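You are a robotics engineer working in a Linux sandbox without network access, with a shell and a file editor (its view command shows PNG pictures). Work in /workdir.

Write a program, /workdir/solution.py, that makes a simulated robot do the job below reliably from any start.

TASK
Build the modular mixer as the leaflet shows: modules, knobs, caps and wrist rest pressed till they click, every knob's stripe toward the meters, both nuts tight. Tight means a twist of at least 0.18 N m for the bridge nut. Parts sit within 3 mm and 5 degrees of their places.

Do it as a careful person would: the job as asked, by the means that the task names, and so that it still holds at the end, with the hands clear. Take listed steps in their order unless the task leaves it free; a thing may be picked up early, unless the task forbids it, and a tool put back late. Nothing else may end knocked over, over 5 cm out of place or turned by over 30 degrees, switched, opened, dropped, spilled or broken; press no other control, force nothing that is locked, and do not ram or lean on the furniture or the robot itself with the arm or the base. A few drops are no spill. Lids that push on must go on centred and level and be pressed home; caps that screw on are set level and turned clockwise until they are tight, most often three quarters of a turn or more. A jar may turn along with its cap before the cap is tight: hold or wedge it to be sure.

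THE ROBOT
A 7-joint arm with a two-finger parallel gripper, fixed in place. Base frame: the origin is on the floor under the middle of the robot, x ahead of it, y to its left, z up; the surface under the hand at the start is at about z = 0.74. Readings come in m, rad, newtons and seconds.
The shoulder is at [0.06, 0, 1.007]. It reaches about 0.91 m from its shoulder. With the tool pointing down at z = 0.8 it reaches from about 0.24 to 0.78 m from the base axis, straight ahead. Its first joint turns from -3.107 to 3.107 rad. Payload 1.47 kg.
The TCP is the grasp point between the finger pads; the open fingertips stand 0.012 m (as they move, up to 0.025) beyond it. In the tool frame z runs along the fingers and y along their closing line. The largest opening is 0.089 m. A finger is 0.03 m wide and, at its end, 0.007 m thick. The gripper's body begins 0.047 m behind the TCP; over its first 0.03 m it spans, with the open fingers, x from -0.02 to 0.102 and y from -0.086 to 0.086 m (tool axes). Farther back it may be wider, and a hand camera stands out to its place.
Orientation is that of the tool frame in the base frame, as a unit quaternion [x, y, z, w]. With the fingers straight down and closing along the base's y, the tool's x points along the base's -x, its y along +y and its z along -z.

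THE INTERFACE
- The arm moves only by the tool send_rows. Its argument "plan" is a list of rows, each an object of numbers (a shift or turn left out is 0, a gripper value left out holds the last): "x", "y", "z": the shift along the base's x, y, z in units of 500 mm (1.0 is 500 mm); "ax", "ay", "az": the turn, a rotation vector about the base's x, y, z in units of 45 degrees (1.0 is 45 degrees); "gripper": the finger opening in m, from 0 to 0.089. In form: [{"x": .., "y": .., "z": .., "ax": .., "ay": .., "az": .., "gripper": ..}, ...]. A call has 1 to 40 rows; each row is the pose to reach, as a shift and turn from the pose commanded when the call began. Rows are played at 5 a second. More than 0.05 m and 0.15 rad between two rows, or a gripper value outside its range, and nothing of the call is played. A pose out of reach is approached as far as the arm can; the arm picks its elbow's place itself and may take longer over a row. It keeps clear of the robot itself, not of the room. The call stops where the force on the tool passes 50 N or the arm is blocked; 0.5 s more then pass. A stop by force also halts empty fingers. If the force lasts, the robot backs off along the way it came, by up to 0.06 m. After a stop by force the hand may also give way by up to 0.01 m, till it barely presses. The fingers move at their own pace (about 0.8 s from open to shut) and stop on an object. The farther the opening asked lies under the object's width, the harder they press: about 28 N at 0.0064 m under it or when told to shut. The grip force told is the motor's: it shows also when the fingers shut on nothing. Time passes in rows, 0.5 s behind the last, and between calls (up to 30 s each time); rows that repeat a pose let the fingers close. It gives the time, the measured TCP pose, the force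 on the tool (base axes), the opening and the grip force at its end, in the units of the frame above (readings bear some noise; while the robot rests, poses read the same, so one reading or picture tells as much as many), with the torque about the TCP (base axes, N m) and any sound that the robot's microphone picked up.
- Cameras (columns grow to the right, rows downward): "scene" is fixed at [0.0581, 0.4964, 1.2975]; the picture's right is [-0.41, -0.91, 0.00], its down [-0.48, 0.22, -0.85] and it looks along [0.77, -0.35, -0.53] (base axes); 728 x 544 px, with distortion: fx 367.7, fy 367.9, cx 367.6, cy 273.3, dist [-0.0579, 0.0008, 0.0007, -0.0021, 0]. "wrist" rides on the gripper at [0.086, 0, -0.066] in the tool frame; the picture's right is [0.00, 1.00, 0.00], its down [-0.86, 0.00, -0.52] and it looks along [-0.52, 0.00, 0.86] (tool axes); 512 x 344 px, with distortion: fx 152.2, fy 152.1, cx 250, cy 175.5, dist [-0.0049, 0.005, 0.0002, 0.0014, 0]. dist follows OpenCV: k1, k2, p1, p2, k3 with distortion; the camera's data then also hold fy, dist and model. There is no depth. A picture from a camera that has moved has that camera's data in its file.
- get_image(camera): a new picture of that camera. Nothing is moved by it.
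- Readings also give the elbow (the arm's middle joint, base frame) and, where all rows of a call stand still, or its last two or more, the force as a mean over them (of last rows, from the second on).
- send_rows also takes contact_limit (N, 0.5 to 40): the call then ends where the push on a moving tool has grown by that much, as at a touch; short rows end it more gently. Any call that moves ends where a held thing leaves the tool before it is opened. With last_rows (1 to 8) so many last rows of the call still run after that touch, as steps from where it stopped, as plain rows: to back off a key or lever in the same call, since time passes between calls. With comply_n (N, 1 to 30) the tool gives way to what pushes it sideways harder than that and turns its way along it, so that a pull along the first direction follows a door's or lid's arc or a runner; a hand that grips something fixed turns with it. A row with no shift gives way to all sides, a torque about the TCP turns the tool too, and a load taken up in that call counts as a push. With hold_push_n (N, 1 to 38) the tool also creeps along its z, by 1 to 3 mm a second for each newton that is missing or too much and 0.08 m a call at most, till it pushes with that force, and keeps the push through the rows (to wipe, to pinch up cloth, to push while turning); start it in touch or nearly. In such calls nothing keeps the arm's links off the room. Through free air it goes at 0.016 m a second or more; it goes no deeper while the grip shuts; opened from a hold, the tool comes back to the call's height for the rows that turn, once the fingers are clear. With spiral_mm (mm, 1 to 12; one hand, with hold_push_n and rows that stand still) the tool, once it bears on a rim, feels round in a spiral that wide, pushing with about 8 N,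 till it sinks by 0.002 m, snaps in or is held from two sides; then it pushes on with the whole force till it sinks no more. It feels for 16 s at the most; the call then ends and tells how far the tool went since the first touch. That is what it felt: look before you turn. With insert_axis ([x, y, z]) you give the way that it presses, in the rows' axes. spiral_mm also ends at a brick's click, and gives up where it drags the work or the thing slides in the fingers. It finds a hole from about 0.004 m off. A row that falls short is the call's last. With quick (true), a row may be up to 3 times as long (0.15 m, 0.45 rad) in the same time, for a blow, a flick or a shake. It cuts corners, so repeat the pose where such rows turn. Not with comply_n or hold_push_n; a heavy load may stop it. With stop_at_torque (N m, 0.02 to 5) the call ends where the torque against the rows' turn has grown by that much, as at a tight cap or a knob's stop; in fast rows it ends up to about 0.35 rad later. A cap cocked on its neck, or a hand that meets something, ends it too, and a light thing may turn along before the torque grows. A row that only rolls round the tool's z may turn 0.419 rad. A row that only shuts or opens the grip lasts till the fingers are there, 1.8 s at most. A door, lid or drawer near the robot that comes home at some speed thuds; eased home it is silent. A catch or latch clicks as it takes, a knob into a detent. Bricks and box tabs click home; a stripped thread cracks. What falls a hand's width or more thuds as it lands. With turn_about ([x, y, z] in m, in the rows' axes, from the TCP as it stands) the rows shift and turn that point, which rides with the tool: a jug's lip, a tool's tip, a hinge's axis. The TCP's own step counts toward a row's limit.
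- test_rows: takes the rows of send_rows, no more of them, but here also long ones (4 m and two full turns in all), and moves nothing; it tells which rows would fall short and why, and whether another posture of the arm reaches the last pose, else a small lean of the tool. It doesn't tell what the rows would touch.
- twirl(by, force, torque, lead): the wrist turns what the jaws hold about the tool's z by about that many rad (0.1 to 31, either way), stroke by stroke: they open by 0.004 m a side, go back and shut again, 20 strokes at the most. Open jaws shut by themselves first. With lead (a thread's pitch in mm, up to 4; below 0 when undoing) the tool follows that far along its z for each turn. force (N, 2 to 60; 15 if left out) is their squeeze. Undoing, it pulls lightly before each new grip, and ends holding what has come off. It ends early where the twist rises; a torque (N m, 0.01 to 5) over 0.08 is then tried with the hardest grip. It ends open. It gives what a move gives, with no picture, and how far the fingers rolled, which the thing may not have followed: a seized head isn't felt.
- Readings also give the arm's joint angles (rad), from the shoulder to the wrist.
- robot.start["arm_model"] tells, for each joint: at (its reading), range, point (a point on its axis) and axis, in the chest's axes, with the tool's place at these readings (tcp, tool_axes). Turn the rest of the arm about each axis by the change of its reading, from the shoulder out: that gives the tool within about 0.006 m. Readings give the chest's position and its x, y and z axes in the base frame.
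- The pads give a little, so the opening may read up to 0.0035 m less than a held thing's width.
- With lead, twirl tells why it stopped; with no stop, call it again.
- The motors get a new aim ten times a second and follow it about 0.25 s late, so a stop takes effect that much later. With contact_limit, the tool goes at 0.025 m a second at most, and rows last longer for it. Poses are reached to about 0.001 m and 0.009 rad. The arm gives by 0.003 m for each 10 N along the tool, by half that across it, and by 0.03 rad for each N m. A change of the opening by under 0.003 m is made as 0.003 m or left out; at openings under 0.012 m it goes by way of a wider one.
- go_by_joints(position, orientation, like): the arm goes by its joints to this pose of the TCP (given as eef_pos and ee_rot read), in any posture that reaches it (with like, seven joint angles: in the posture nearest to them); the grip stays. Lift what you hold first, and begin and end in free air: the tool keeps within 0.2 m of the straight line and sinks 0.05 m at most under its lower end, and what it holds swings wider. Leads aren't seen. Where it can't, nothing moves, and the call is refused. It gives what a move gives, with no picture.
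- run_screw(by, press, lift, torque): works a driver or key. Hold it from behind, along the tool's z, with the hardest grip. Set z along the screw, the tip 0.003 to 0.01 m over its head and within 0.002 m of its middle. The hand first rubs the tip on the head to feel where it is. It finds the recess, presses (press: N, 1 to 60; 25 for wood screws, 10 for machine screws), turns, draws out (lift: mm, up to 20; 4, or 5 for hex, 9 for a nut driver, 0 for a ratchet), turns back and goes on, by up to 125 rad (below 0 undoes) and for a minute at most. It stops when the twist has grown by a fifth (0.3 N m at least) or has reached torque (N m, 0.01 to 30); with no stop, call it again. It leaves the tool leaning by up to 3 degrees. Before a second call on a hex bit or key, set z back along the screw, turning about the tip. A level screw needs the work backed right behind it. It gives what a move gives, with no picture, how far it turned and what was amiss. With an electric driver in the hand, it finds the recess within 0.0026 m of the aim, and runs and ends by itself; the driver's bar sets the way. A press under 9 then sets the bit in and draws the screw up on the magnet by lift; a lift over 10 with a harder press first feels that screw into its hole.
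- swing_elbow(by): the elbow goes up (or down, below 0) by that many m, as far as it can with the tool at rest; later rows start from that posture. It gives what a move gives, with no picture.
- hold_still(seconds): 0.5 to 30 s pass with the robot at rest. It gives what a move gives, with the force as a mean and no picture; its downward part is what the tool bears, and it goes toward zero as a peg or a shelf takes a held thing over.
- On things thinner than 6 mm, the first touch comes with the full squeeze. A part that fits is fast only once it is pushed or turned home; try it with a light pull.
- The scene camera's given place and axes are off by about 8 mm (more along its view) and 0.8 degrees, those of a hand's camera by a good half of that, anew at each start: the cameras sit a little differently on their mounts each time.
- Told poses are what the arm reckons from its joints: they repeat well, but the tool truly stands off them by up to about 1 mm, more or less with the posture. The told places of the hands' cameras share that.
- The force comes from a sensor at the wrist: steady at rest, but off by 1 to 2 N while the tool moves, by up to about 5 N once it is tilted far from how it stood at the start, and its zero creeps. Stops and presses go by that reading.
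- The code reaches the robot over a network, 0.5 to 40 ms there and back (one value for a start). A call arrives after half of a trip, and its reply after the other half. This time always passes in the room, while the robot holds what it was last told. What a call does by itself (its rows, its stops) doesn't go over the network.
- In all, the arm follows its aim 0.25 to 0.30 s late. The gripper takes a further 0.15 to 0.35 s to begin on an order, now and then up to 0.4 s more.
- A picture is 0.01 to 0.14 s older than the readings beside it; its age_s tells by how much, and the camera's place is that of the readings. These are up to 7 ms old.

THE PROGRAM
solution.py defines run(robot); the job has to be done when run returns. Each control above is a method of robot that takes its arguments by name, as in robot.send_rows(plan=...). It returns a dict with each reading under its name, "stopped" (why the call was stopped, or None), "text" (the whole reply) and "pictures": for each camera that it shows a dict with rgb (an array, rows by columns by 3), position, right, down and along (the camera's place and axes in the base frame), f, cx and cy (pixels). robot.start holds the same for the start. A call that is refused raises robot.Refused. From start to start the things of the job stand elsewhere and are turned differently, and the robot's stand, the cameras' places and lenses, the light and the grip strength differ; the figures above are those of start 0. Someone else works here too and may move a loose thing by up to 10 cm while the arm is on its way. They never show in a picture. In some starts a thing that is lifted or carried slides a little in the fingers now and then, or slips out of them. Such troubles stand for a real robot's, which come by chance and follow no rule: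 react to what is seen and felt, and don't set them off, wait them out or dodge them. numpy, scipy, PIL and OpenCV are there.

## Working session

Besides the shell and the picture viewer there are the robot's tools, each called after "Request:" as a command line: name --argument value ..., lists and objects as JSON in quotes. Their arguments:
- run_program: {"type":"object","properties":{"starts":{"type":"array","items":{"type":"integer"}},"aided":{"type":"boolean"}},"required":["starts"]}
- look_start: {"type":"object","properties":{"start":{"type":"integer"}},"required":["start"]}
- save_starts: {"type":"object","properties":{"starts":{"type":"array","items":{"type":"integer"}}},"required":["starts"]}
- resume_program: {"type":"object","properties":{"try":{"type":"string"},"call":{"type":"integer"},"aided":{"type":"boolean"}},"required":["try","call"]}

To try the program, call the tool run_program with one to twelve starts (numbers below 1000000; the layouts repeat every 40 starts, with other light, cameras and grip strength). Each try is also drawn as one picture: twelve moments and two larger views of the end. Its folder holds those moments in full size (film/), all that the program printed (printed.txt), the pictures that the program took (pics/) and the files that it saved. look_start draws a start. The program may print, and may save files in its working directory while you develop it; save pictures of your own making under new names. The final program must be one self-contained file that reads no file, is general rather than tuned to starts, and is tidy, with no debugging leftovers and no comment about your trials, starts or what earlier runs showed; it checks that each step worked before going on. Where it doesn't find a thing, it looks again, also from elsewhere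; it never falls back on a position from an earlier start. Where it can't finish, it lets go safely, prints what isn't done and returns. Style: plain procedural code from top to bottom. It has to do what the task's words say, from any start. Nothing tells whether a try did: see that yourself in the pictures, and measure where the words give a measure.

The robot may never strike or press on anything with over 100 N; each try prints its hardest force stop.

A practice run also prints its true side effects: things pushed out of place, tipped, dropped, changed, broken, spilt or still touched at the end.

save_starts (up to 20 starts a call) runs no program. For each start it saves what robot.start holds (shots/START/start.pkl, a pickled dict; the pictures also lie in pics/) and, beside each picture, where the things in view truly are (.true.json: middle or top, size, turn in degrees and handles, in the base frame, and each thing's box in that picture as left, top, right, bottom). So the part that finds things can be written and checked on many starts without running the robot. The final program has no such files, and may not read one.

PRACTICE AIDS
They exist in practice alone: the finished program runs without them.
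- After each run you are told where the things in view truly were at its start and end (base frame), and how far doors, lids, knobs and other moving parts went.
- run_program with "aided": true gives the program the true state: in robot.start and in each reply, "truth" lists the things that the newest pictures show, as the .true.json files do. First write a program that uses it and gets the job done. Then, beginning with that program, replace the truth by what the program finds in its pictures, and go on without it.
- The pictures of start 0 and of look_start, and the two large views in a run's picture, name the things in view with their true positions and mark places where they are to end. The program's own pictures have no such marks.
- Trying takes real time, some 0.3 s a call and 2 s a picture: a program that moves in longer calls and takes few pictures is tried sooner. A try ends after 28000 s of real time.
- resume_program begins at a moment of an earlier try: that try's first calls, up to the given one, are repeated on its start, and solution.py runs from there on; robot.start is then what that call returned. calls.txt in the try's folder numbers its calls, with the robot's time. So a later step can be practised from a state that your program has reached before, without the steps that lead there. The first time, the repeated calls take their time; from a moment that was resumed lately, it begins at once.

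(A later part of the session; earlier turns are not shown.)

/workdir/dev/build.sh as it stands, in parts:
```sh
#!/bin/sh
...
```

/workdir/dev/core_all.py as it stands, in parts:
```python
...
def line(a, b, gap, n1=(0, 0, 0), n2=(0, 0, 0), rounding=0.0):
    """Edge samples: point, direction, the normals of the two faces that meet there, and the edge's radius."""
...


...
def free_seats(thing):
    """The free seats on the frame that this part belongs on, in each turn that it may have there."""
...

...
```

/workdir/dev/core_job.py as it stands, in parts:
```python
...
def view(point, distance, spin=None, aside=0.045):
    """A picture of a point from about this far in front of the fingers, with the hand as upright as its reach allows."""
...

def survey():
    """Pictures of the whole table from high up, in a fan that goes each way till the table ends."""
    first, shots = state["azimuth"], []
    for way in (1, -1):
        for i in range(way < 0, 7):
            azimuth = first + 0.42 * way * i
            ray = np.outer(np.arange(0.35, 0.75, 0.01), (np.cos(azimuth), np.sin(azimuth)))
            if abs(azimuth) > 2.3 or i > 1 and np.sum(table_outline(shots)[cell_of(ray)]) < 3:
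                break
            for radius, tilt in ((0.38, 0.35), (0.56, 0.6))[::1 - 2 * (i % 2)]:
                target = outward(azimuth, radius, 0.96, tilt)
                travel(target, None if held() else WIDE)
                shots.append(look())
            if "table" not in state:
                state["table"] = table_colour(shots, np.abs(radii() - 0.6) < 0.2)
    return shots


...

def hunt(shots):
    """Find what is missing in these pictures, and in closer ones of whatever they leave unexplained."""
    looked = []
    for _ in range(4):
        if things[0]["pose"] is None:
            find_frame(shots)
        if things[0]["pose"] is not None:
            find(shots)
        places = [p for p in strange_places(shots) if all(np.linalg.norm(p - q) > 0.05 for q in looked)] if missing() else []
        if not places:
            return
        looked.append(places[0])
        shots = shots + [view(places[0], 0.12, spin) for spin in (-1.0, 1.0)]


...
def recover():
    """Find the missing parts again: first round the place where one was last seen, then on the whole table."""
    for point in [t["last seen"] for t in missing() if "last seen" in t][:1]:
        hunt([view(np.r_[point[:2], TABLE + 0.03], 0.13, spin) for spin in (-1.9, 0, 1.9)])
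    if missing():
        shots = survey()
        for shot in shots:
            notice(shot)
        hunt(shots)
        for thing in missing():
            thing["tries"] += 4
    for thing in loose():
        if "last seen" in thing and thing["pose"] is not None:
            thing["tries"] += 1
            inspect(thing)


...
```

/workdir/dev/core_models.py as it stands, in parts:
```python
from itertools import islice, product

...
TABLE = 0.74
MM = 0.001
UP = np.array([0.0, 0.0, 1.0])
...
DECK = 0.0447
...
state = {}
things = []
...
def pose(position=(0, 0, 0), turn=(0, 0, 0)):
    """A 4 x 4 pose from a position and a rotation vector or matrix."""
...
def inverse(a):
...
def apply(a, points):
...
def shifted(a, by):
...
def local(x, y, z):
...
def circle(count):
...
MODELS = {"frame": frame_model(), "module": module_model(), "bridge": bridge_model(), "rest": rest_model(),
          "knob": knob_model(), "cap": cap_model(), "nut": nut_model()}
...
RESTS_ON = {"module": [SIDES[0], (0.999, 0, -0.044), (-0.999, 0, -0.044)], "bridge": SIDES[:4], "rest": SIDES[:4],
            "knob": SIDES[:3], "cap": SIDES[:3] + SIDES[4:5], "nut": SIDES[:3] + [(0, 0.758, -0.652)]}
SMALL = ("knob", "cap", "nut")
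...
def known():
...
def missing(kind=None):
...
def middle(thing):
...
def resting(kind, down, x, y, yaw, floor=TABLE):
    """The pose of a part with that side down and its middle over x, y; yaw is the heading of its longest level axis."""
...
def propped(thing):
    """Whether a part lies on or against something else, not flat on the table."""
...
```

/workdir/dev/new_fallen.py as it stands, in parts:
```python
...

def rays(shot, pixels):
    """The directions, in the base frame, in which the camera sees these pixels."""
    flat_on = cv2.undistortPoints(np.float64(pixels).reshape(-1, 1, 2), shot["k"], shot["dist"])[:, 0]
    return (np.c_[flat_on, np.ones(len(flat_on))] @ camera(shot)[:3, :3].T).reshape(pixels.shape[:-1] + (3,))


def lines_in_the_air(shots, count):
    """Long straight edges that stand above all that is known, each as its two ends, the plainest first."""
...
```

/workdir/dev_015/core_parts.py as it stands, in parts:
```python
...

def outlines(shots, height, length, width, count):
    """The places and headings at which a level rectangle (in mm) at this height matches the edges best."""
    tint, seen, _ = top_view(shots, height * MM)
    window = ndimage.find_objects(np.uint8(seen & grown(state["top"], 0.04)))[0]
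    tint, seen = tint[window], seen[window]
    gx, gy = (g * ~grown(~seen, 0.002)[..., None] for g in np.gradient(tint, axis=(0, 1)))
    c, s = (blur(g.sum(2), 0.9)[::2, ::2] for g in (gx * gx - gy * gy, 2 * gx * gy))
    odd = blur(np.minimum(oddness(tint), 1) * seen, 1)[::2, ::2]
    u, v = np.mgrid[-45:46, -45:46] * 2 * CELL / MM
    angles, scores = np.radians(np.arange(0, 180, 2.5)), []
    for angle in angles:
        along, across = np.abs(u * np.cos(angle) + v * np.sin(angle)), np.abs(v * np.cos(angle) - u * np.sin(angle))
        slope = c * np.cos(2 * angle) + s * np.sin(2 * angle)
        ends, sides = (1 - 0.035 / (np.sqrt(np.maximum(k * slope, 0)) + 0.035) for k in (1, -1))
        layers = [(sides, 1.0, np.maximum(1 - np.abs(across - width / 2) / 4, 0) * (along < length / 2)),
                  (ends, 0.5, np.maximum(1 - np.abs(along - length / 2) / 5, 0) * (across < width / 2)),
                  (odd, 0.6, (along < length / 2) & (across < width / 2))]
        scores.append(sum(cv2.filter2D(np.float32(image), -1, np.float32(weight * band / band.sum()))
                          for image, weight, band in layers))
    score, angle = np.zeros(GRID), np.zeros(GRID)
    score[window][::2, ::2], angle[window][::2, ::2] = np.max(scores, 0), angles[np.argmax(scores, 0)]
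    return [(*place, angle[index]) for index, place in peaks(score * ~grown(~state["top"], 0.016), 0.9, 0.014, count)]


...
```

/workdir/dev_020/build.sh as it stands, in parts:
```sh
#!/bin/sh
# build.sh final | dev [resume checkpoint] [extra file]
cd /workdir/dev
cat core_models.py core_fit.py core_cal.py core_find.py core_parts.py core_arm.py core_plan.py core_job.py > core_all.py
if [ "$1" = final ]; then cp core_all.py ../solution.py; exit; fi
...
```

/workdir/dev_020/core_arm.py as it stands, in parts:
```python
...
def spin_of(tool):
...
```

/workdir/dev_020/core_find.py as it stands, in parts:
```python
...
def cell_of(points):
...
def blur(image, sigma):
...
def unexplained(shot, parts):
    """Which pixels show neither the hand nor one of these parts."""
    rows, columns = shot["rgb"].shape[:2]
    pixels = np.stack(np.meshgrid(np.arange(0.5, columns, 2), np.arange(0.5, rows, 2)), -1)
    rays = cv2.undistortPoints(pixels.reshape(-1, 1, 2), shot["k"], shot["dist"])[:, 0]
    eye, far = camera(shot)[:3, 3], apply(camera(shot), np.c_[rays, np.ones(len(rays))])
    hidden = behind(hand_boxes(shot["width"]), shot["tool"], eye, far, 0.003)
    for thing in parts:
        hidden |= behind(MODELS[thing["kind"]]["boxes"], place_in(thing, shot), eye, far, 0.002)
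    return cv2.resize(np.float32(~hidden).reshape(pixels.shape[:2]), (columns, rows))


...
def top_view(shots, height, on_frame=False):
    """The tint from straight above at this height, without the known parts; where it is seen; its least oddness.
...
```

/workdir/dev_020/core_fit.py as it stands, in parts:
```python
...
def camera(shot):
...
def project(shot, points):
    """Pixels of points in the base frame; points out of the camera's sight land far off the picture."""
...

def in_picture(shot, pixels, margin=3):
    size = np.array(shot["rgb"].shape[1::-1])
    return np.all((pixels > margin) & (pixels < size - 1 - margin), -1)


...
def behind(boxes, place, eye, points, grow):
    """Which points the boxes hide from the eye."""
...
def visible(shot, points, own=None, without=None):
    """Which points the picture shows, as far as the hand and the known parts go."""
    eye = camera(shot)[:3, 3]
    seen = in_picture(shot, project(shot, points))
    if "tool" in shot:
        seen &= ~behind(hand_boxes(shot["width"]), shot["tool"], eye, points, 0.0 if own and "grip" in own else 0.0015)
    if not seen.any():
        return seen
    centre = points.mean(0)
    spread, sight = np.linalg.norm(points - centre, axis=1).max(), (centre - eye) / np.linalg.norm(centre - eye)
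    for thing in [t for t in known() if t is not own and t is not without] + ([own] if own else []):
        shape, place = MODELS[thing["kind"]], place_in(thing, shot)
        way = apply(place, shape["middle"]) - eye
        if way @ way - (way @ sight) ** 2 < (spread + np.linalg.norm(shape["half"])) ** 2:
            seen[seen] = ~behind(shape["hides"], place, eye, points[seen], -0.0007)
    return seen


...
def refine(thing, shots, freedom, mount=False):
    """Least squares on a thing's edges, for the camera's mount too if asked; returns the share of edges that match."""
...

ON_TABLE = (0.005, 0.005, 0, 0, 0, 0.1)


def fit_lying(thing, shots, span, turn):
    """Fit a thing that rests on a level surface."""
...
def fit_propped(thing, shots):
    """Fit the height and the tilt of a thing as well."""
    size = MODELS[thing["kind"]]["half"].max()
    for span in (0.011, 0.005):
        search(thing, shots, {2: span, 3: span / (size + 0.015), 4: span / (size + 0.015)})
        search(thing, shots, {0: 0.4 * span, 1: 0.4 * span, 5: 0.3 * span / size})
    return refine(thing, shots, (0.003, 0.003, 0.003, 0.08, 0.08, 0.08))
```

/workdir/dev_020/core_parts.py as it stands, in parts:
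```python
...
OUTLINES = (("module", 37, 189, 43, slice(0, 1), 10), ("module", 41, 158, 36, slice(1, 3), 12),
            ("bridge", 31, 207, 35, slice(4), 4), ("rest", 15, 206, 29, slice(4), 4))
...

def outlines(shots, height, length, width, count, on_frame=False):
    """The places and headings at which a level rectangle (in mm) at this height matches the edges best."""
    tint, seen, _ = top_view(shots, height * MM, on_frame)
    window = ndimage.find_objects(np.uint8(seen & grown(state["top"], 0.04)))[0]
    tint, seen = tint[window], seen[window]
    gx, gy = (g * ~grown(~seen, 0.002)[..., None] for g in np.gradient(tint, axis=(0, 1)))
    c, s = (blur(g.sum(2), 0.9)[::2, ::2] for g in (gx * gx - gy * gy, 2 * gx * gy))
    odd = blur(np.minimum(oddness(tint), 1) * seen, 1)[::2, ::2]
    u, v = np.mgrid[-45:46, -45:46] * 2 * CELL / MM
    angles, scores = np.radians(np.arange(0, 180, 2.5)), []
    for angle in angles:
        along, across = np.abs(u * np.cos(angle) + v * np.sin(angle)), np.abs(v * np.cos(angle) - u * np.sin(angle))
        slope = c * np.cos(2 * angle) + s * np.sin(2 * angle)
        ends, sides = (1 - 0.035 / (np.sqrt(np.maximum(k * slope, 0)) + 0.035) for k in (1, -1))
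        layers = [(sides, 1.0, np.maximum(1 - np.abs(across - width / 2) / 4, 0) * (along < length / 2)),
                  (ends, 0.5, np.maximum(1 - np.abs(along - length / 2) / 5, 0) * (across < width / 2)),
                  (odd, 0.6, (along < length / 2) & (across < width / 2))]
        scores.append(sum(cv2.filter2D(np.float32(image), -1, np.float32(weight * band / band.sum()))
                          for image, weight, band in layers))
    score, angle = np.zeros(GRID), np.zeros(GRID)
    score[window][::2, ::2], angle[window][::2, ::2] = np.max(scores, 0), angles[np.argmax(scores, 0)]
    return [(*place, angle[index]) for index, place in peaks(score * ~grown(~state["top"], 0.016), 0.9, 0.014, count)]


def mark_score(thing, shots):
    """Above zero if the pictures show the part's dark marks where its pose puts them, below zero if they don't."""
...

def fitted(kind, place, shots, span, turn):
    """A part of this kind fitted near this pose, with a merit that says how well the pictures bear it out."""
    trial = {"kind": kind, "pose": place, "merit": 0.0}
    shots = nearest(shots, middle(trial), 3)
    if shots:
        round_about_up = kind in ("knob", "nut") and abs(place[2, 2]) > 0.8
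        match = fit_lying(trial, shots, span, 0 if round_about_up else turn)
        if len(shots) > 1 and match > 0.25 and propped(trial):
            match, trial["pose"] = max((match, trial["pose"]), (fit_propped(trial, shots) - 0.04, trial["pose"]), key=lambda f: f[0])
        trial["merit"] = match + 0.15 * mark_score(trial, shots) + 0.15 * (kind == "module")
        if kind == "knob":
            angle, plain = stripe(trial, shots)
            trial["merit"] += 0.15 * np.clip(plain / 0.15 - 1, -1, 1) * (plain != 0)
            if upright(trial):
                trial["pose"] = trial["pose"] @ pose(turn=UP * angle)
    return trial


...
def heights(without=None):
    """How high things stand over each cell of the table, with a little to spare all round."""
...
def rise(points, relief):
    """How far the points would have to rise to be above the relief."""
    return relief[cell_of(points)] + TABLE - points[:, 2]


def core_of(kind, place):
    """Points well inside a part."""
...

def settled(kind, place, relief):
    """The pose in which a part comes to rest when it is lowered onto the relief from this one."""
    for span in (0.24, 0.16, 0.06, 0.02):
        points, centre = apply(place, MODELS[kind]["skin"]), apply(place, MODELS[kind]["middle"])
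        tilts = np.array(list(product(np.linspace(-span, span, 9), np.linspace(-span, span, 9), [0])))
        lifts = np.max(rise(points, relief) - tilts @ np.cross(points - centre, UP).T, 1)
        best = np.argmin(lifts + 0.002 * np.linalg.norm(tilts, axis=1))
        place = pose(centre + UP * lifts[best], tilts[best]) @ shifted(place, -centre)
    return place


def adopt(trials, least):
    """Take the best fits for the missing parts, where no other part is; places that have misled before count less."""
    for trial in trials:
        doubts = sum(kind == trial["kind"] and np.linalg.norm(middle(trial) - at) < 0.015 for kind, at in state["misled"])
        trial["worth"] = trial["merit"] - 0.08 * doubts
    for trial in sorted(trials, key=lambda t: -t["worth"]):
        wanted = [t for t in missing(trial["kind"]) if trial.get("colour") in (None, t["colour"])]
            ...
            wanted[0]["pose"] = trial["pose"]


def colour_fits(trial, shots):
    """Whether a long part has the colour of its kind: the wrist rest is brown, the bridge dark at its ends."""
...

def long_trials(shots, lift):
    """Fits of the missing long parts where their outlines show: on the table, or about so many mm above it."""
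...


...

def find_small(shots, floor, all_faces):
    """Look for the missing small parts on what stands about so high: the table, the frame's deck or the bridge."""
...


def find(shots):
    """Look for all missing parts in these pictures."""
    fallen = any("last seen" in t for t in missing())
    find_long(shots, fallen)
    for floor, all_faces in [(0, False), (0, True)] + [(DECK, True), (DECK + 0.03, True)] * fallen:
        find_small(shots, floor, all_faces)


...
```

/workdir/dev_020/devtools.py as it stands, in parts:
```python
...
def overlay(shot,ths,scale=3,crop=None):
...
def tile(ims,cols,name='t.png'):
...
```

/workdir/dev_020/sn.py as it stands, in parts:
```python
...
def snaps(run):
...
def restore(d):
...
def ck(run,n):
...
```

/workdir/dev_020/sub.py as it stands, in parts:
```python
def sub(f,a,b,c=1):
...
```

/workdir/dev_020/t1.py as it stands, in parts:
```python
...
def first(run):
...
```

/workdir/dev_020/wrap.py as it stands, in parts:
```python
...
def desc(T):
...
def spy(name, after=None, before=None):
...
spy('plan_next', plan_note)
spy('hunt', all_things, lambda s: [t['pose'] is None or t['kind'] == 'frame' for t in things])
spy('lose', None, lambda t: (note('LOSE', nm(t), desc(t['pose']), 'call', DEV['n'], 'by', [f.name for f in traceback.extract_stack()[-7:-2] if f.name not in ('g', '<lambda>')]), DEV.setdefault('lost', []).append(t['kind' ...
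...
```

```bash
cd /workdir/dev; cp -r /workdir/dev /workdir/dev_024; cat > /tmp/ed1.py <<'EOF'
exec(open('/workdir/dev/sub.py').read())
sub('core_models.py','from itertools import islice, product','from itertools import islice, permutations, product')
sub('core_fit.py','''def in_picture(shot, pixels, margin=3):''','''def rays(shot, pixels):
    """The directions, in the base frame, in which the camera sees these pixels."""
    ahead = cv2.undistortPoints(np.float64(pixels).reshape(-1, 1, 2), shot["k"], shot["dist"])[:, 0]
    return (np.c_[ahead, np.ones(len(ahead))] @ camera(shot)[:3, :3].T).reshape(pixels.shape[:-1] + (3,))


def in_picture(shot, pixels, margin=3):''')
sub('core_find.py','''    rays = cv2.undistortPoints(pixels.reshape(-1, 1, 2), shot["k"], shot["dist"])[:, 0]
    eye, far = camera(shot)[:3, 3], apply(camera(shot), np.c_[rays, np.ones(len(rays))])
''','''    eye = camera(shot)[:3, 3]
    far = eye + rays(shot, pixels.reshape(-1, 2))
''')
sub('core_fit.py','''ON_TABLE = (0.005, 0.005, 0, 0, 0, 0.1)
''','''ON_TABLE = (0.005, 0.005, 0, 0, 0, 0.1)
ANY_WAY = (0.003, 0.003, 0.003, 0.08, 0.08, 0.08)
''')
sub('core_fit.py','return refine(thing, shots, (0.003, 0.003, 0.003, 0.08, 0.08, 0.08))','return refine(thing, shots, ANY_WAY)')
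sub('core_parts.py','def outlines(shots, height, length, width, count, on_frame=False):','def outlines(shots, height, length, width, count):')
sub('core_parts.py','top_view(shots, height * MM, on_frame)','top_view(shots, height * MM)')
s=open('/workdir/dev/core_parts.py').read()
a=s.index('def settled('); b=s.index('def adopt(')
s=s[:a]+s[b:]
a=s.index('def long_trials('); b=s.index('def find_small(')
s=s[:a]+'''def long_trials(shots):
    """Fits of the missing long parts where their outlines show on the table."""
    trials = []
    for kind, height, length, width, faces, count in OUTLINES:
        for x, y, yaw in outlines(shots, height, length, width, count) if missing(kind) else ():
            places = [resting(kind, down, x, y, yaw + end) for down in RESTS_ON[kind][faces] for end in (0, np.pi)]
            trials.append(max((fitted(kind, place, shots, 0.013, 0.04) for place in places), key=merit))
    return [t for t in trials if t["merit"] > 0.55 and colour_fits(t, shots)]


def find_long(shots, fallen=()):
    """Look for the missing long parts on the table, and among these fits of fallen ones."""
    for least in (0.7, 0.61, 0.55):
        adopt(long_trials(shots) + list(fallen), least)


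'''+s[b:]
open('/workdir/dev/core_parts.py','w').write(s)
sub('core_parts.py','''def find(shots):
    """Look for all missing parts in these pictures."""
    fallen = any("last seen" in t for t in missing())
    find_long(shots, fallen)
    for floor, all_faces in [(0, False), (0, True)] + [(DECK, True), (DECK + 0.03, True)] * fallen:
''','''def find(shots, fallen):
    """Look for all missing parts in these pictures; one that has been lost may also lie on the frame."""
    find_long(shots, fallen)
    lost = any("last seen" in t for t in missing())
    for floor, all_faces in [(0, False), (0, True)] + [(DECK, True), (DECK + 0.03, True)] * lost:
''')
sub('core_parts.py','''        match = fit_lying(trial, shots, span, 0 if round_about_up else turn)
        if len(shots) > 1 and match > 0.25 and propped(trial):
            match, trial["pose"] = max((match, trial["pose"]), (fit_propped(trial, shots) - 0.04, trial["pose"]), key=lambda f: f[0])
''','''        found = [(fit_lying(trial, shots, span, 0 if round_about_up else turn), trial["pose"])]
        if len(shots) > 1 and found[0][0] > 0.25 and propped(trial):
            found.append((fit_propped(trial, shots) - 0.04, trial["pose"]))
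            trial["pose"] = place
            found.append((refine(trial, shots, ANY_WAY) - 0.02, trial["pose"]))
        match, trial["pose"] = max(found, key=lambda f: f[0])
''')
EOF
python3 /tmp/ed1.py
cat > core_fallen.py <<'EOF'


# ---------------------------------------------------------------- long parts that have fallen onto something

def edge_maps(shot):
    """For eight directions across, how plainly an edge runs through or next to each pixel."""
    if "edges" not in shot:
        gy, gx = np.gradient(np.log(blur(shot["rgb"], 0.7) + 25), axis=(0, 1))
        steps = [1.5 * np.linalg.norm(gx * x + gy * y, axis=2) for x, y, _ in circle(16)[:8]]
        steps = [np.float32(np.maximum(step - 0.7 * other, 0)) for step, other in zip(steps, np.roll(steps, 4, 0))]
        shot["edges"] = np.array([blur(cv2.dilate(s / (s + 0.15), np.ones((2, 2))), 0.6) for s in steps])
        shot["edges"] *= unexplained(shot, []) > 0.9
    return shot["edges"]


def edge_match(shot, points, ways):
    """How plainly the picture shows an edge at each of these points, running that way."""
    at = project(shot, points)
    along, seen = project(shot, points + MM * ways) - at, in_picture(shot, at)
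    across = np.rint(np.arctan2(along[..., 0], -along[..., 1]) * 8 / np.pi).astype(int) % 8
    at = np.rint(at).astype(int) * seen[..., None]
    return edge_maps(shot)[across, at[..., 1], at[..., 0]] * seen


def straight_edges(shot):
    """The camera's place, and its rays to both ends of each long straight edge in the picture."""
    layers = np.uint8(np.clip(95 * np.log(shot["rgb"] / 18 + 1), 0, 255))
    ends = np.vstack([cv2.createLineSegmentDetector().detect(layers[..., i].copy())[0] for i in (0, 2)]).reshape(-1, 2, 2)
    return camera(shot)[:3, 3], rays(shot, ends[np.linalg.norm(ends[:, 0] - ends[:, 1], axis=1) > 30])


def lines_in_the_air(shots, count):
    """Long straight edges that stand above all that is known, each as its two ends, the plainest first."""
    crossed, lines = [], []
    for (eye, own), (other_eye, others) in permutations(map(straight_edges, shots), 2):
        normals = np.cross(others[:, 0], others[:, 1])
        depths = (normals @ (other_eye - eye))[:, None] / np.einsum("iek,jk->ije", own, normals)
        crossed.append((eye + own[:, None] * depths[..., None]).reshape(-1, 2, 3))
    ends = np.vstack(crossed)
    length = np.linalg.norm(ends[:, 1] - ends[:, 0], axis=1)
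    points = np.linspace(ends[:, 0], ends[:, 1], 16, axis=1)
    clear = np.median(points[..., 2] - TABLE - heights()[cell_of(points)], 1)
    keep = np.all((state["top"] & (state["tall"] == 0))[cell_of(points)] & (np.abs(points[..., 2] - TABLE - 0.1) < 0.11), 1)
    keep &= (clear > 0.0025) & (clear < 0.11) & (length > 0.05) & (length < 0.215)
    ends, points, length = ends[keep], points[keep], length[keep]
    plain = np.array([edge_match(shot, points, np.diff(ends, axis=1) / length[:, None, None]).mean(1) for shot in shots])
    for line_ends in ends[np.argsort(-(plain.min(0) + plain.mean(0)) * np.sqrt(length))]:
        apart = [np.linalg.norm(np.cross(line_ends - a, b - a), axis=1).max() / np.linalg.norm(b - a) for a, b in lines]
        if min(apart, default=1) > 0.004:
            lines.append(line_ends)
        if len(lines) == count:
            break
    return lines


def rate(kind, places, shots):
    """How well the edges of a part in each of many poses match the pictures."""
    shape, total, count = MODELS[kind], 0.0, 0.0
    edges = shape["edges"][::len(shape["edges"]) // 150 + 1]
    sides = np.array([v / np.linalg.norm(v) for v in product(np.arange(-2.5, 3), repeat=3)])
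    shown = np.array([~behind(shape["hides"], np.eye(4), shape["middle"] + 0.25 * s, edges[:, :3], -0.0007) for s in sides])
    points, ways = (np.einsum("nij,kj->nki", places[:, :3, :3], v) for v in (edges[:, :3], edges[:, 3:6]))
    points += places[:, None, :3, 3]
    for shot in shots:
        toward = np.einsum("nij,ni->nj", places[:, :3, :3], camera(shot)[:3, 3] - points.mean(1))
        seen = shown[np.argmax(toward @ sides.T, 1)]
        total, count = total + np.sum(seen * (edge_match(shot, points, ways) - 0.2), 1), count + seen.sum(1)
    return total / np.sqrt(count * len(edges) * len(shots))


def fallen_places(kind, shots, count):
    """Likely poses of a long part: each of its long edges is laid on each line in the air, rolled about it and slid."""
    shape, relief, found = MODELS[kind], heights(), []
    long = np.eye(3)[shape["half"].argmax()]
    boxes = [box.reshape(3, 2) for box in shape["boxes"] if np.diff(box)[::2] @ long > 0.1]
    edges = np.unique([corner - corner * long for box in boxes for corner in product(*box)], axis=0)
    hung = np.array([pose(turn=(0, roll, 0)) @ pose(turn=UP * end) @ inverse(pose(edge, np.c_[np.cross(long, UP), long, UP]))
                     for edge in edges for end in (0, np.pi) for roll in np.radians(np.arange(0, 360, 6))])
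    cores = np.array([core_of(kind, place)[::12] for place in hung])
    slides = np.array([local(0, y, 0) for y in range(-75, 76, 3)])
    for a, b in lines_in_the_air(shots, 12):
        way = (b - a) / np.linalg.norm(b - a)
        across = np.cross(way, UP + MM) / np.linalg.norm(np.cross(way, UP + MM))
        on_line = pose((a + b) / 2, np.c_[across, way, np.cross(across, way)])
        free = hung[np.mean(rise(apply(on_line, cores), relief) > 0.002, 1) < 0.25]
        if len(free):
            places = on_line @ slides[:, None] @ free[np.argsort(-rate(kind, on_line @ free, shots))[:16]]
            rates = rate(kind, places.reshape(-1, 4, 4), shots).reshape(len(slides), -1)
            found += [(rates[i, j], places[i, j]) for j, i in enumerate(rates.argmax(0))]
    return [place for _, place in sorted(found, key=lambda f: -f[0])[:count]]


def fallen_trials(shots):
    """Fits of the missing long parts in any pose in which they touch something, and of a module in a free bay."""
    trials, relief = [], heights()
    for kind in {t["kind"] for t in missing()} - set(SMALL) if things[0]["pose"] is not None else ():
        for place in fallen_places(kind, shots, 10):
            trial = {"kind": kind, "pose": place}
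            trial["merit"] = refine(trial, shots, ANY_WAY) + bonus(trial, shots) - 0.04
            if rise(apply(trial["pose"], MODELS[kind]["skin"]), relief).max() > -0.008 and colour_fits(trial, shots):
                trials.append(trial)
        for seat in free_seats({"kind": kind, "colour": None}) if kind == "module" else ():
            trials.append(fitted(kind, things[0]["pose"] @ shifted(seat, UP * 0.004), shots, 0.003, 0.02))
            trials[-1]["merit"] -= 0.2
    return trials
EOF
cat > /tmp/ed2.py <<'EOF'
exec(open('/workdir/dev/sub.py').read())
sub('core_parts.py','return relief[cell_of(points)] + TABLE - points[:, 2]','return relief[cell_of(points)] + TABLE - points[..., 2]')
sub('core_parts.py','''        trial["merit"] = match + 0.15 * mark_score(trial, shots) + 0.15 * (kind == "module")
''','''        trial["merit"] = match + bonus(trial, shots)
''')
sub('core_parts.py','''def fitted(kind, place''','''def bonus(trial, shots):
    """What a fit gains by its marks; a module has none, but many faint edges."""
    return 0.15 * (mark_score(trial, shots) + (trial["kind"] == "module"))


def fitted(kind, place''')
sub('core_job.py','''def hunt(shots):
''','''def hunt(shots, fallen=()):
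''')
sub('core_job.py','''            find(shots)
''','''            find(shots, fallen)
''')
sub('core_job.py','''    """Find the missing parts again: first round the place where one was last seen, then on the whole table."""
    for point in [t["last seen"] for t in missing() if "last seen" in t][:1]:
        hunt([view(np.r_[point[:2], TABLE + 0.03], 0.13, spin) for spin in (-1.9, 0, 1.9)])
''','''    """Find the missing parts again: round the place where one was last seen, then round the frame, then everywhere."""
    for point in [t["last seen"] for t in missing() if "last seen" in t][:1] + [middle(t) for t in known()[:1]]:
        if missing():
            shots = all_round(np.r_[point[:2], TABLE + 0.03], 0.13, 0.005)
            hunt(shots, fallen_trials(shots))
''')
sub('core_job.py','''def survey():''','''def all_round(point, distance, aside):
    """Pictures of a point from three sides."""
    return [view(point, distance, spin, aside) for spin in np.copysign(2.1, spin_of(state["aim"])) * np.array([1, 0, -1])]


def survey():''')
sub('build.sh','core_parts.py core_arm.py','core_parts.py core_fallen.py core_arm.py')
sub('wrap.py',"spy('hunt', all_things, lambda s: [","spy('hunt', all_things, lambda *a: [")
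EOF
python3 /tmp/ed2.py; sh build.sh dev; cat > q1.py <<'EOF'
exec(open('/workdir/dev/sn.py').read())
# q1.py RUN:n[,n,n][:idx] ... : offline find of what is missing in the three pictures after call n
ims=[]
adopt0=adopt
def adopt(trials,least):
    if trials and missing() and (trials[0]['kind'] in SMALL or least==0.7): print('   adopt',least,len(trials),' | '.join('%s %.2f %s'%(t['kind'][:3],t['merit'],desc(t['pose'])) for t in sorted(trials,key=lambda t:-t['merit'])[:2]))
    adopt0(trials,least)
for a in sys.argv[1:]:
    run,ns,*idx=a.split(':'); run=run if '_' in run else '024_start'+run; S=snaps(run); ns=[int(n) for n in ns.split(',')]; ck(run,ns[0]); state['misled']=[]
    if len(ns)==1: ns=[m for m in sorted(S) if m>ns[0]][:3]
    shots=[restore(S[n]) for n in ns]
    for i in idx: things[int(i)]['pose']=None
    lost=missing()
    for t in lost: t['last seen']=0
    print(a); t0=time.time(); fallen=fallen_trials(shots); print('   fallen best',['%.2f'%t['merit'] for t in sorted(fallen,key=lambda t:-t['merit'])[:4]]); find(shots,fallen); print('   %.0fs'%(time.time()-t0))
    for t in lost:
        if t['pose'] is None: print('  NOT FOUND',t['kind']); continue
        c=[u for u in S[ns[-1]]['truth'] if t['kind'] in u['name']]; m=middle(t)
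        u=min(c,key=lambda u:np.linalg.norm(u['centre']-m)) if c else None
        print('  ',t['kind'],desc(t['pose']),u and (((m-u['centre'])*1e3).round(1),u['yaw'],u['tilt']))
    ims+=[overlay(shots[1],lost,0.85)]
tile(ims,3)
EOF
export OMP_NUM_THREADS=1; python3 q1.py 202:46 203:113 206:99 207:68 211:45 204:467 209:526 210:577 205:555
```

```text
202:46
   fallen best ['0.78', '0.69', '0.66', '0.66']
   adopt 0.7 14 mod 0.78 (641.9 51.5 776.3 | -95.2 -35.6 7.9) | mod 0.69 (642.2 51.6 776.5 | -96.1 -35.5 9.2)
   10s
   module (641.9 51.5 776.3 | -95.2 -35.6 7.9) (array([-0.5,  1.2,  0.2]), -95.0, 36)
203:113
   fallen best ['0.70', '0.70', '0.70', '0.70']
   adopt 0.7 12 mod 0.70 (478.2 81.1 776.9 | -168.9 0.9 27.2) | mod 0.70 (478.2 81.0 776.9 | -168.9 0.9 27.1)
   8s
   module (478.2 81.1 776.9 | -168.9 0.9 27.2) (array([-0.7, -0.3,  1.1]), -169.0, 27)
206:99
   fallen best ['0.59', '0.59', '0.58', '0.57']
   adopt 0.7 12 mod 0.59 (468.4 145.3 795.5 | 89.7 -8.0 178.3) | mod 0.59 (468.5 145.4 794.8 | 89.7 -8.1 178.3)
   19s
   module (468.4 145.3 795.5 | 89.7 -8.0 178.3) (array([-0.7,  4.3, -0.5]), 90.0, 180)
207:68
   fallen best ['0.74', '0.74', '0.68', '0.68']
   adopt 0.7 15 mod 0.74 (554.6 -85.7 814.1 | 76.1 44.3 166.0) | mod 0.74 (554.5 -86.1 814.9 | 76.5 42.7 166.3)
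   9s
   module (554.6 -85.7 814.1 | 76.1 44.3 166.0) (array([-0.4,  0. ,  0.5]), 76.0, 134)
211:45
   fallen best ['0.94', '0.94', '0.94', '0.94']
   adopt 0.7 14 mod 0.94 (493.1 154.6 776.1 | -82.4 34.5 7.4) | mod 0.94 (493.1 154.6 776.1 | -82.4 34.5 7.4)
   9s
   module (493.1 154.6 776.1 | -82.4 34.5 7.4) (array([-0.4,  0.3,  0.2]), -82.0, 35)
204:467
   fallen best ['0.91', '0.67', '0.64', '0.63']
   adopt 0.7 10 bri 0.91 (639.7 122.5 810.6 | -87.7 0.1 65.9) | bri 0.67 (613.6 124.3 817.0 | 92.3 -0.2 102.3)
   4s
   bridge (639.7 122.5 810.6 | -87.7 0.1 65.9) (array([-0. , -1.1, -0.3]), -88.0, 65)
209:526
   fallen best ['0.91', '0.91', '0.89', '0.72']
   adopt 0.7 10 bri 0.91 (416.7 24.6 797.2 | 110.6 -6.1 -30.6) | bri 0.91 (416.7 24.7 797.2 | 110.6 -6.1 -30.7)
   5s
   bridge (416.7 24.6 797.2 | 110.6 -6.1 -30.6) (array([-1. ,  0.6, -0.9]), 111.0, 31)
210:577
   fallen best ['0.60', '0.46', '0.38', '0.36']
   adopt 0.7 9 bri 0.60 (560.7 -154.5 786.1 | -45.8 13.8 100.5) | bri 0.46 (560.6 -154.5 786.0 | 134.2 -13.8 -100.7)
   9s
   bridge (560.7 -154.5 786.1 | -45.8 13.8 100.5) (array([-0.3, -0.3, -0.6]), -46.0, 102)
205:555
   fallen best ['0.39', '0.39', '0.30', '0.30']
   adopt 0.7 8 bri 0.39 (341.3 -12.4 788.7 | 130.2 34.8 145.3) | bri 0.39 (425.6 -70.7 802.8 | -171.9 38.9 102.7)
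   9s
  NOT FOUND bridge
```

```bash
cd /workdir/dev; export OMP_NUM_THREADS=1; (python3 q1.py 200:52 201:95 204:80 205:125 208:102 > /tmp/a.txt; cp ../v/t.png ../v/t1.png) ; python3 q1.py  209:160 210:67 201:499 201:599 209:630 210:655 > /tmp/b.txt; cat /tmp/a.txt /tmp/b.txt
```

```text
200:52
   fallen best ['0.69', '0.67', '0.64', '0.64']
   adopt 0.7 15 mod 0.69 (511.0 149.6 789.3 | 5.9 3.6 179.5) | mod 0.67 (511.8 148.5 790.3 | 5.9 4.2 179.3)
   12s
   module (511.0 149.6 789.3 | 5.9 3.6 179.5) (array([-96.8, -23.8, -47. ]), -155.0, 5)
201:95
   fallen best ['0.81', '0.80', '0.72', '0.68']
   adopt 0.7 12 mod 0.81 (450.3 113.9 802.2 | -81.9 -0.6 6.2) | mod 0.80 (450.3 113.9 802.4 | -81.9 -0.6 6.2)
   8s
   module (450.3 113.9 802.2 | -81.9 -0.6 6.2) (array([0.2, 0.7, 0.4]), -82.0, 6)
204:80
   fallen best ['0.81', '0.80', '0.80', '0.80']
   adopt 0.7 14 mod 0.83 (600.4 329.4 739.8 | -77.0 0.0 0.0) | mod 0.83 (600.4 329.5 739.8 | -76.9 0.0 0.0)
   8s
   module (600.4 329.4 739.8 | -77.0 0.0 0.0) (array([ 0.4, -0.6,  0.2]), -77.0, 0)
205:125
   fallen best ['0.74', '0.73', '0.72', '0.72']
   adopt 0.7 11 mod 0.74 (481.8 21.3 803.2 | -79.6 2.5 -14.3) | mod 0.73 (481.8 21.2 803.1 | -79.6 2.5 -14.3)
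   9s
   module (481.8 21.3 803.2 | -79.6 2.5 -14.3) (array([-0.1,  0.4,  0.6]), -80.0, 14)
208:102
   fallen best ['0.72', '0.72', '0.71', '0.71']
   adopt 0.7 16 mod 0.75 (569.8 231.0 759.9 | -97.1 -87.5 0.0) | mod 0.73 (570.1 231.0 759.9 | -97.0 -87.5 -0.0)
   9s
   module (569.8 231.0 759.9 | -97.1 -87.5 0.0) (array([-0.7,  0.1,  0.1]), -97.0, 87)
209:160
   fallen best ['0.66', '0.62', '0.62', '0.60']
   adopt 0.7 11 mod 0.66 (493.7 41.6 782.8 | -90.2 -18.7 -178.9) | mod 0.62 (491.9 44.8 821.6 | 89.7 4.6 -179.5)
   13s
   module (493.7 41.6 782.8 | -90.2 -18.7 -178.9) (array([  1.2, -51.5, -20.1]), 90.0, 0)
210:67
   fallen best ['0.70', '0.68', '0.64', '0.63']
   adopt 0.7 13 mod 0.70 (466.1 65.3 792.2 | 88.5 -40.9 -176.8) | mod 0.68 (459.5 66.5 792.2 | 87.7 -38.6 -174.0)
   12s
   module (466.1 65.3 792.2 | 88.5 -40.9 -176.8) (array([20. , 45.9, -5.1]), -90.0, 0)
201:499
   fallen best ['0.56', '0.28', '0.24', '0.23']
   adopt 0.7 5 bri 0.58 (581.2 -147.2 757.8 | -90.7 -0.0 90.0) | bri 0.56 (488.4 -7.9 796.6 | -0.1 -0.1 144.5)
   8s
   bridge (581.2 -147.2 757.8 | -90.7 -0.0 90.0) (array([  1.2,   1. , -25.2]), -90.0, 90)
201:599
   fallen best ['0.39', '0.36', '0.36']
   adopt 0.7 6 res 0.87 (317.2 133.5 756.5 | -106.1 0.0 180.0) | res 0.75 (316.5 130.8 740.0 | -106.1 0.0 -0.0)
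   5s
   rest (317.2 133.5 756.5 | -106.1 0.0 180.0) None
209:630
   fallen best ['0.13', '0.11', '0.07', '0.05']
   adopt 0.7 8 res 0.83 (648.9 84.6 740.0 | -99.4 0.0 0.0) | res 0.83 (648.9 84.6 740.0 | 80.6 -0.0 -0.0)
   5s
   rest (648.9 84.6 740.0 | -99.4 0.0 0.0) None
210:655
   fallen best ['0.25', '0.20']
   adopt 0.7 5 res 0.74 (308.7 156.4 740.0 | 54.5 0.0 0.0) | res 0.64 (319.0 170.9 740.0 | 54.5 0.0 0.0)
   5s
   rest (308.7 156.4 740.0 | 54.5 0.0 0.0) None<string>:1076: RuntimeWarning: invalid value encountered in divide
```

View /workdir/v/t.png

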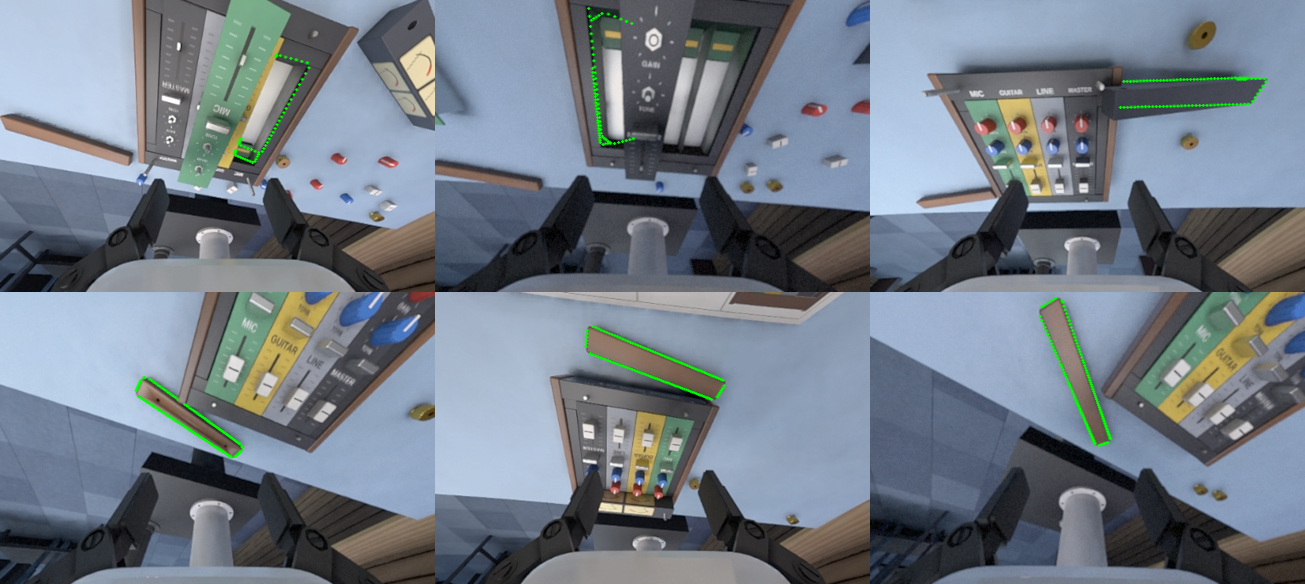

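```bash
cd /workdir/dev; export OMP_NUM_THREADS=1; cat > q2.py <<'EOF'
exec(open('/workdir/dev/sn.py').read())
ims=[]
for a in sys.argv[1:]:
    k,n=a.split(':'); run='024_start'+k; S=snaps(run); ck(run,int(n)); ns=[m for m in sorted(S) if m>int(n)][:3]
    shots=[restore(S[m]) for m in ns]; t=missing()[0]; kind=t['kind']
    L=lines_in_the_air(shots,12)
    print(a,[(np.round(np.array(u['centre'])*1e3),u['yaw'],u['tilt']) for u in S[ns[-1]]['truth'] if kind in u['name']])
    print('   ',[(int(1e3*(p[2]-TABLE)),int(1e3*(q[2]-TABLE)),int(1e3*np.linalg.norm(p-q))) for p,q in L])
    for s in shots:
        im=overlay(s,[],0.85)
        for i,(p,q) in enumerate(L):
            u=np.int32((project(s,np.array([p,q]))+.5)*0.85); cv2.line(im,tuple(map(int,u[0])),tuple(map(int,u[1])),(0,255,255) if i<4 else (0,0,255),1)
        ims.append(im)
tile(ims,3)
EOF
python3 q2.py 209:160 210:67 200:52 201:499
```

```text
209:160 [(array([494., 115., 832.]), 85.0, 1), (array([493.,  84., 776.]), 90.0, 0), (array([493., 129., 776.]), 90.0, 0), (array([494., 173., 776.]), 89.0, 0)]
    [(37, 37, 154), (39, 33, 158), (48, 45, 153), (47, 50, 152), (52, 50, 137), (45, 49, 137), (58, 53, 133), (63, 70, 127), (56, 60, 138), (67, 69, 125), (63, 60, 142), (42, 55, 204)]
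210:67 [(array([472., 361., 768.]), -89.0, 0), (array([445.,  38., 776.]), -90.0, 0), (array([433., 512., 761.]), 28.0, 87), (array([435.,  37., 832.]), -90.0, 10)]
    [(49, 49, 151), (40, 37, 132), (33, 42, 134), (58, 55, 144), (35, 38, 134), (29, 46, 134), (51, 52, 136), (95, 96, 119), (55, 60, 131), (59, 58, 143), (51, 45, 187), (108, 114, 139)]
200:52 [(array([657., 479., 768.]), -85.0, 0), (array([606., 173., 808.]), -155.0, 5), (array([601., 579., 768.]), -95.0, 0), (array([655., 410., 768.]), -90.0, 0)]
    [(51, 50, 208), (73, 74, 183), (49, 49, 212), (70, 68, 205), (79, 80, 177), (12, 8, 193), (41, 46, 142), (33, 41, 142), (51, 51, 134), (53, 55, 146), (48, 49, 119), (44, 51, 169)]
201:499 [(array([ 565., -148.,  783.]), -90.0, 90)]
    [(48, 47, 184), (19, 14, 199), (25, 22, 192), (46, 52, 164), (41, 53, 166), (54, 51, 168), (51, 51, 163), (48, 48, 187), (5, 44, 189), (45, 42, 159), (48, 49, 137), (48, 47, 80)]
```

View /workdir/v/t.png

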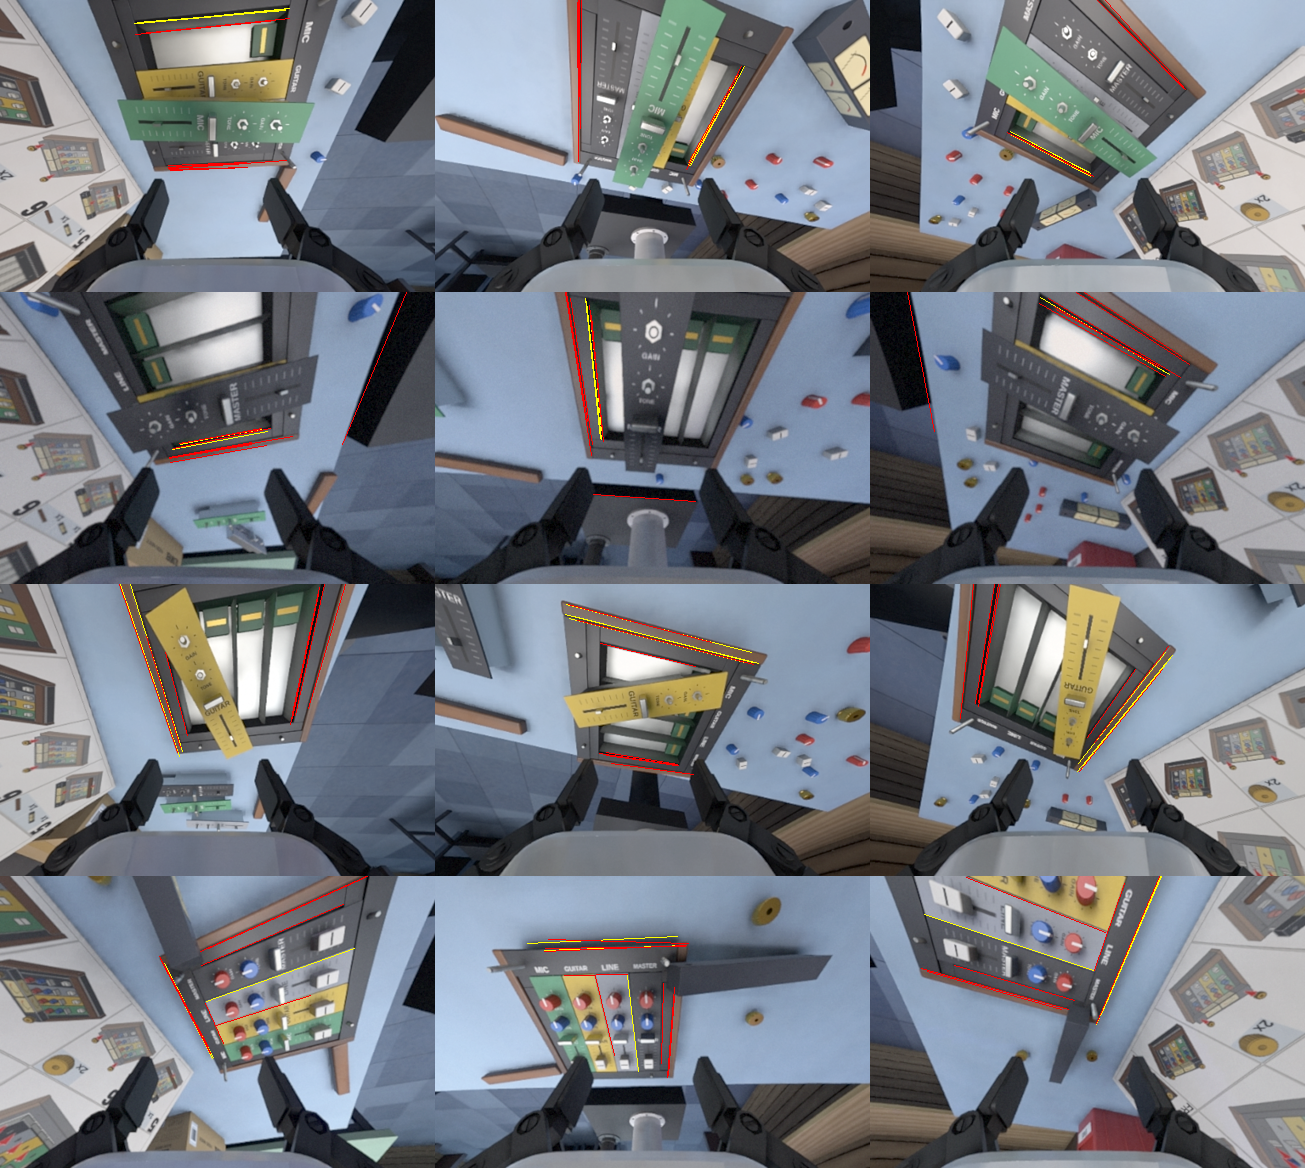

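```bash
cd /workdir/dev; export OMP_NUM_THREADS=1; cat > /tmp/ed3.py <<'EOF'
s=open('/workdir/dev/core_fallen.py').read()
a=s.index('def lines_in_the_air('); b=s.index('def rate(')
s=s[:a]+'''def lines_in_the_air(shots, count):
    """Long straight edges that stand above all that is known, each as its two ends, the plainest first.
    Each edge in a picture is put at the depth at which the other pictures bear it out best."""
    sights, relief, found, lines = [straight_edges(shot) for shot in shots], heights(), [], []
    for eye, own in sights:
        planes = [(np.cross(others[:, 0], others[:, 1]), at - eye) for at, others in sights if at is not eye]
        for ray in own:
            ends = eye + np.vstack([(normals @ apart)[:, None] / (normals @ ray.T) for normals, apart in planes])[..., None] * ray
            length = np.linalg.norm(ends[:, 1] - ends[:, 0], axis=1)
            ends = ends[(length > 0.04) & (length < 0.26) & np.all(np.abs(ends[..., 2] - TABLE - 0.1) < 0.11, 1)]
            if len(ends):
                points, way = np.linspace(ends[:, 0], ends[:, 1], 16, axis=1), np.diff(ends, axis=1)
                plain = np.array([edge_match(shot, points, way / np.linalg.norm(way, axis=2)[..., None]).mean(1) for shot in shots])
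                clear = -np.median(rise(points, relief), 1)
                score = (plain.min(0) + plain.mean(0)) * np.where(clear > 0.0025, 1, 1.2)
                best = score.argmax()
                if 0.0025 < clear[best] < 0.11 and np.all((state["top"] & (state["tall"] == 0))[cell_of(points[best])]):
                    found.append((score[best] * np.linalg.norm(way[best]) ** 0.5, ends[best]))
    for _, ends in sorted(found, key=lambda f: -f[0]):
        if all(np.linalg.norm(np.cross(ends - a, b - a), axis=1).max() > 0.004 * np.linalg.norm(b - a) for a, b in lines):
            lines.append(ends)
    return lines[:count]


'''+s[b:]
open('/workdir/dev/core_fallen.py','w').write(s)
EOF
python3 /tmp/ed3.py; sh build.sh dev; python3 q2.py 209:160 210:67 200:52 201:499
```

```text
209:160 [(array([494., 115., 832.]), 85.0, 1), (array([493.,  84., 776.]), 90.0, 0), (array([493., 129., 776.]), 90.0, 0), (array([494., 173., 776.]), 89.0, 0)]
    [(59, 65, 215), (84, 83, 151), (92, 92, 106), (73, 77, 154), (88, 88, 187), (121, 119, 136), (156, 59, 129), (70, 68, 107), (101, 99, 79), (56, 58, 69), (102, 99, 54), (117, 116, 114)]
210:67 [(array([472., 361., 768.]), -89.0, 0), (array([445.,  38., 776.]), -90.0, 0), (array([433., 512., 761.]), 28.0, 87), (array([435.,  37., 832.]), -90.0, 10)]
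    [(50, 49, 124), (95, 96, 119), (46, 10, 230), (72, 128, 62), (137, 139, 87), (114, 114, 62), (112, 97, 74), (153, 69, 131), (46, 109, 80), (83, 84, 40), (87, 81, 40), (85, 97, 64)]
200:52 [(array([657., 479., 768.]), -85.0, 0), (array([606., 173., 808.]), -155.0, 5), (array([601., 579., 768.]), -95.0, 0), (array([655., 410., 768.]), -90.0, 0)]
    [(80, 79, 136), (49, 48, 127), (79, 80, 117), (73, 77, 84), (77, 73, 76), (94, 94, 57), (76, 170, 113), (149, 52, 118), (83, 120, 71), (36, 81, 62), (80, 77, 53), (71, 74, 42)]
201:499 [(array([ 565., -148.,  783.]), -90.0, 90)]
    [(48, 47, 181), (25, 22, 192), (52, 54, 144), (51, 57, 134), (152, 43, 130), (183, 49, 145), (89, 90, 101), (155, 105, 95), (36, 74, 150), (99, 155, 99), (96, 130, 134), (113, 186, 76)]
```

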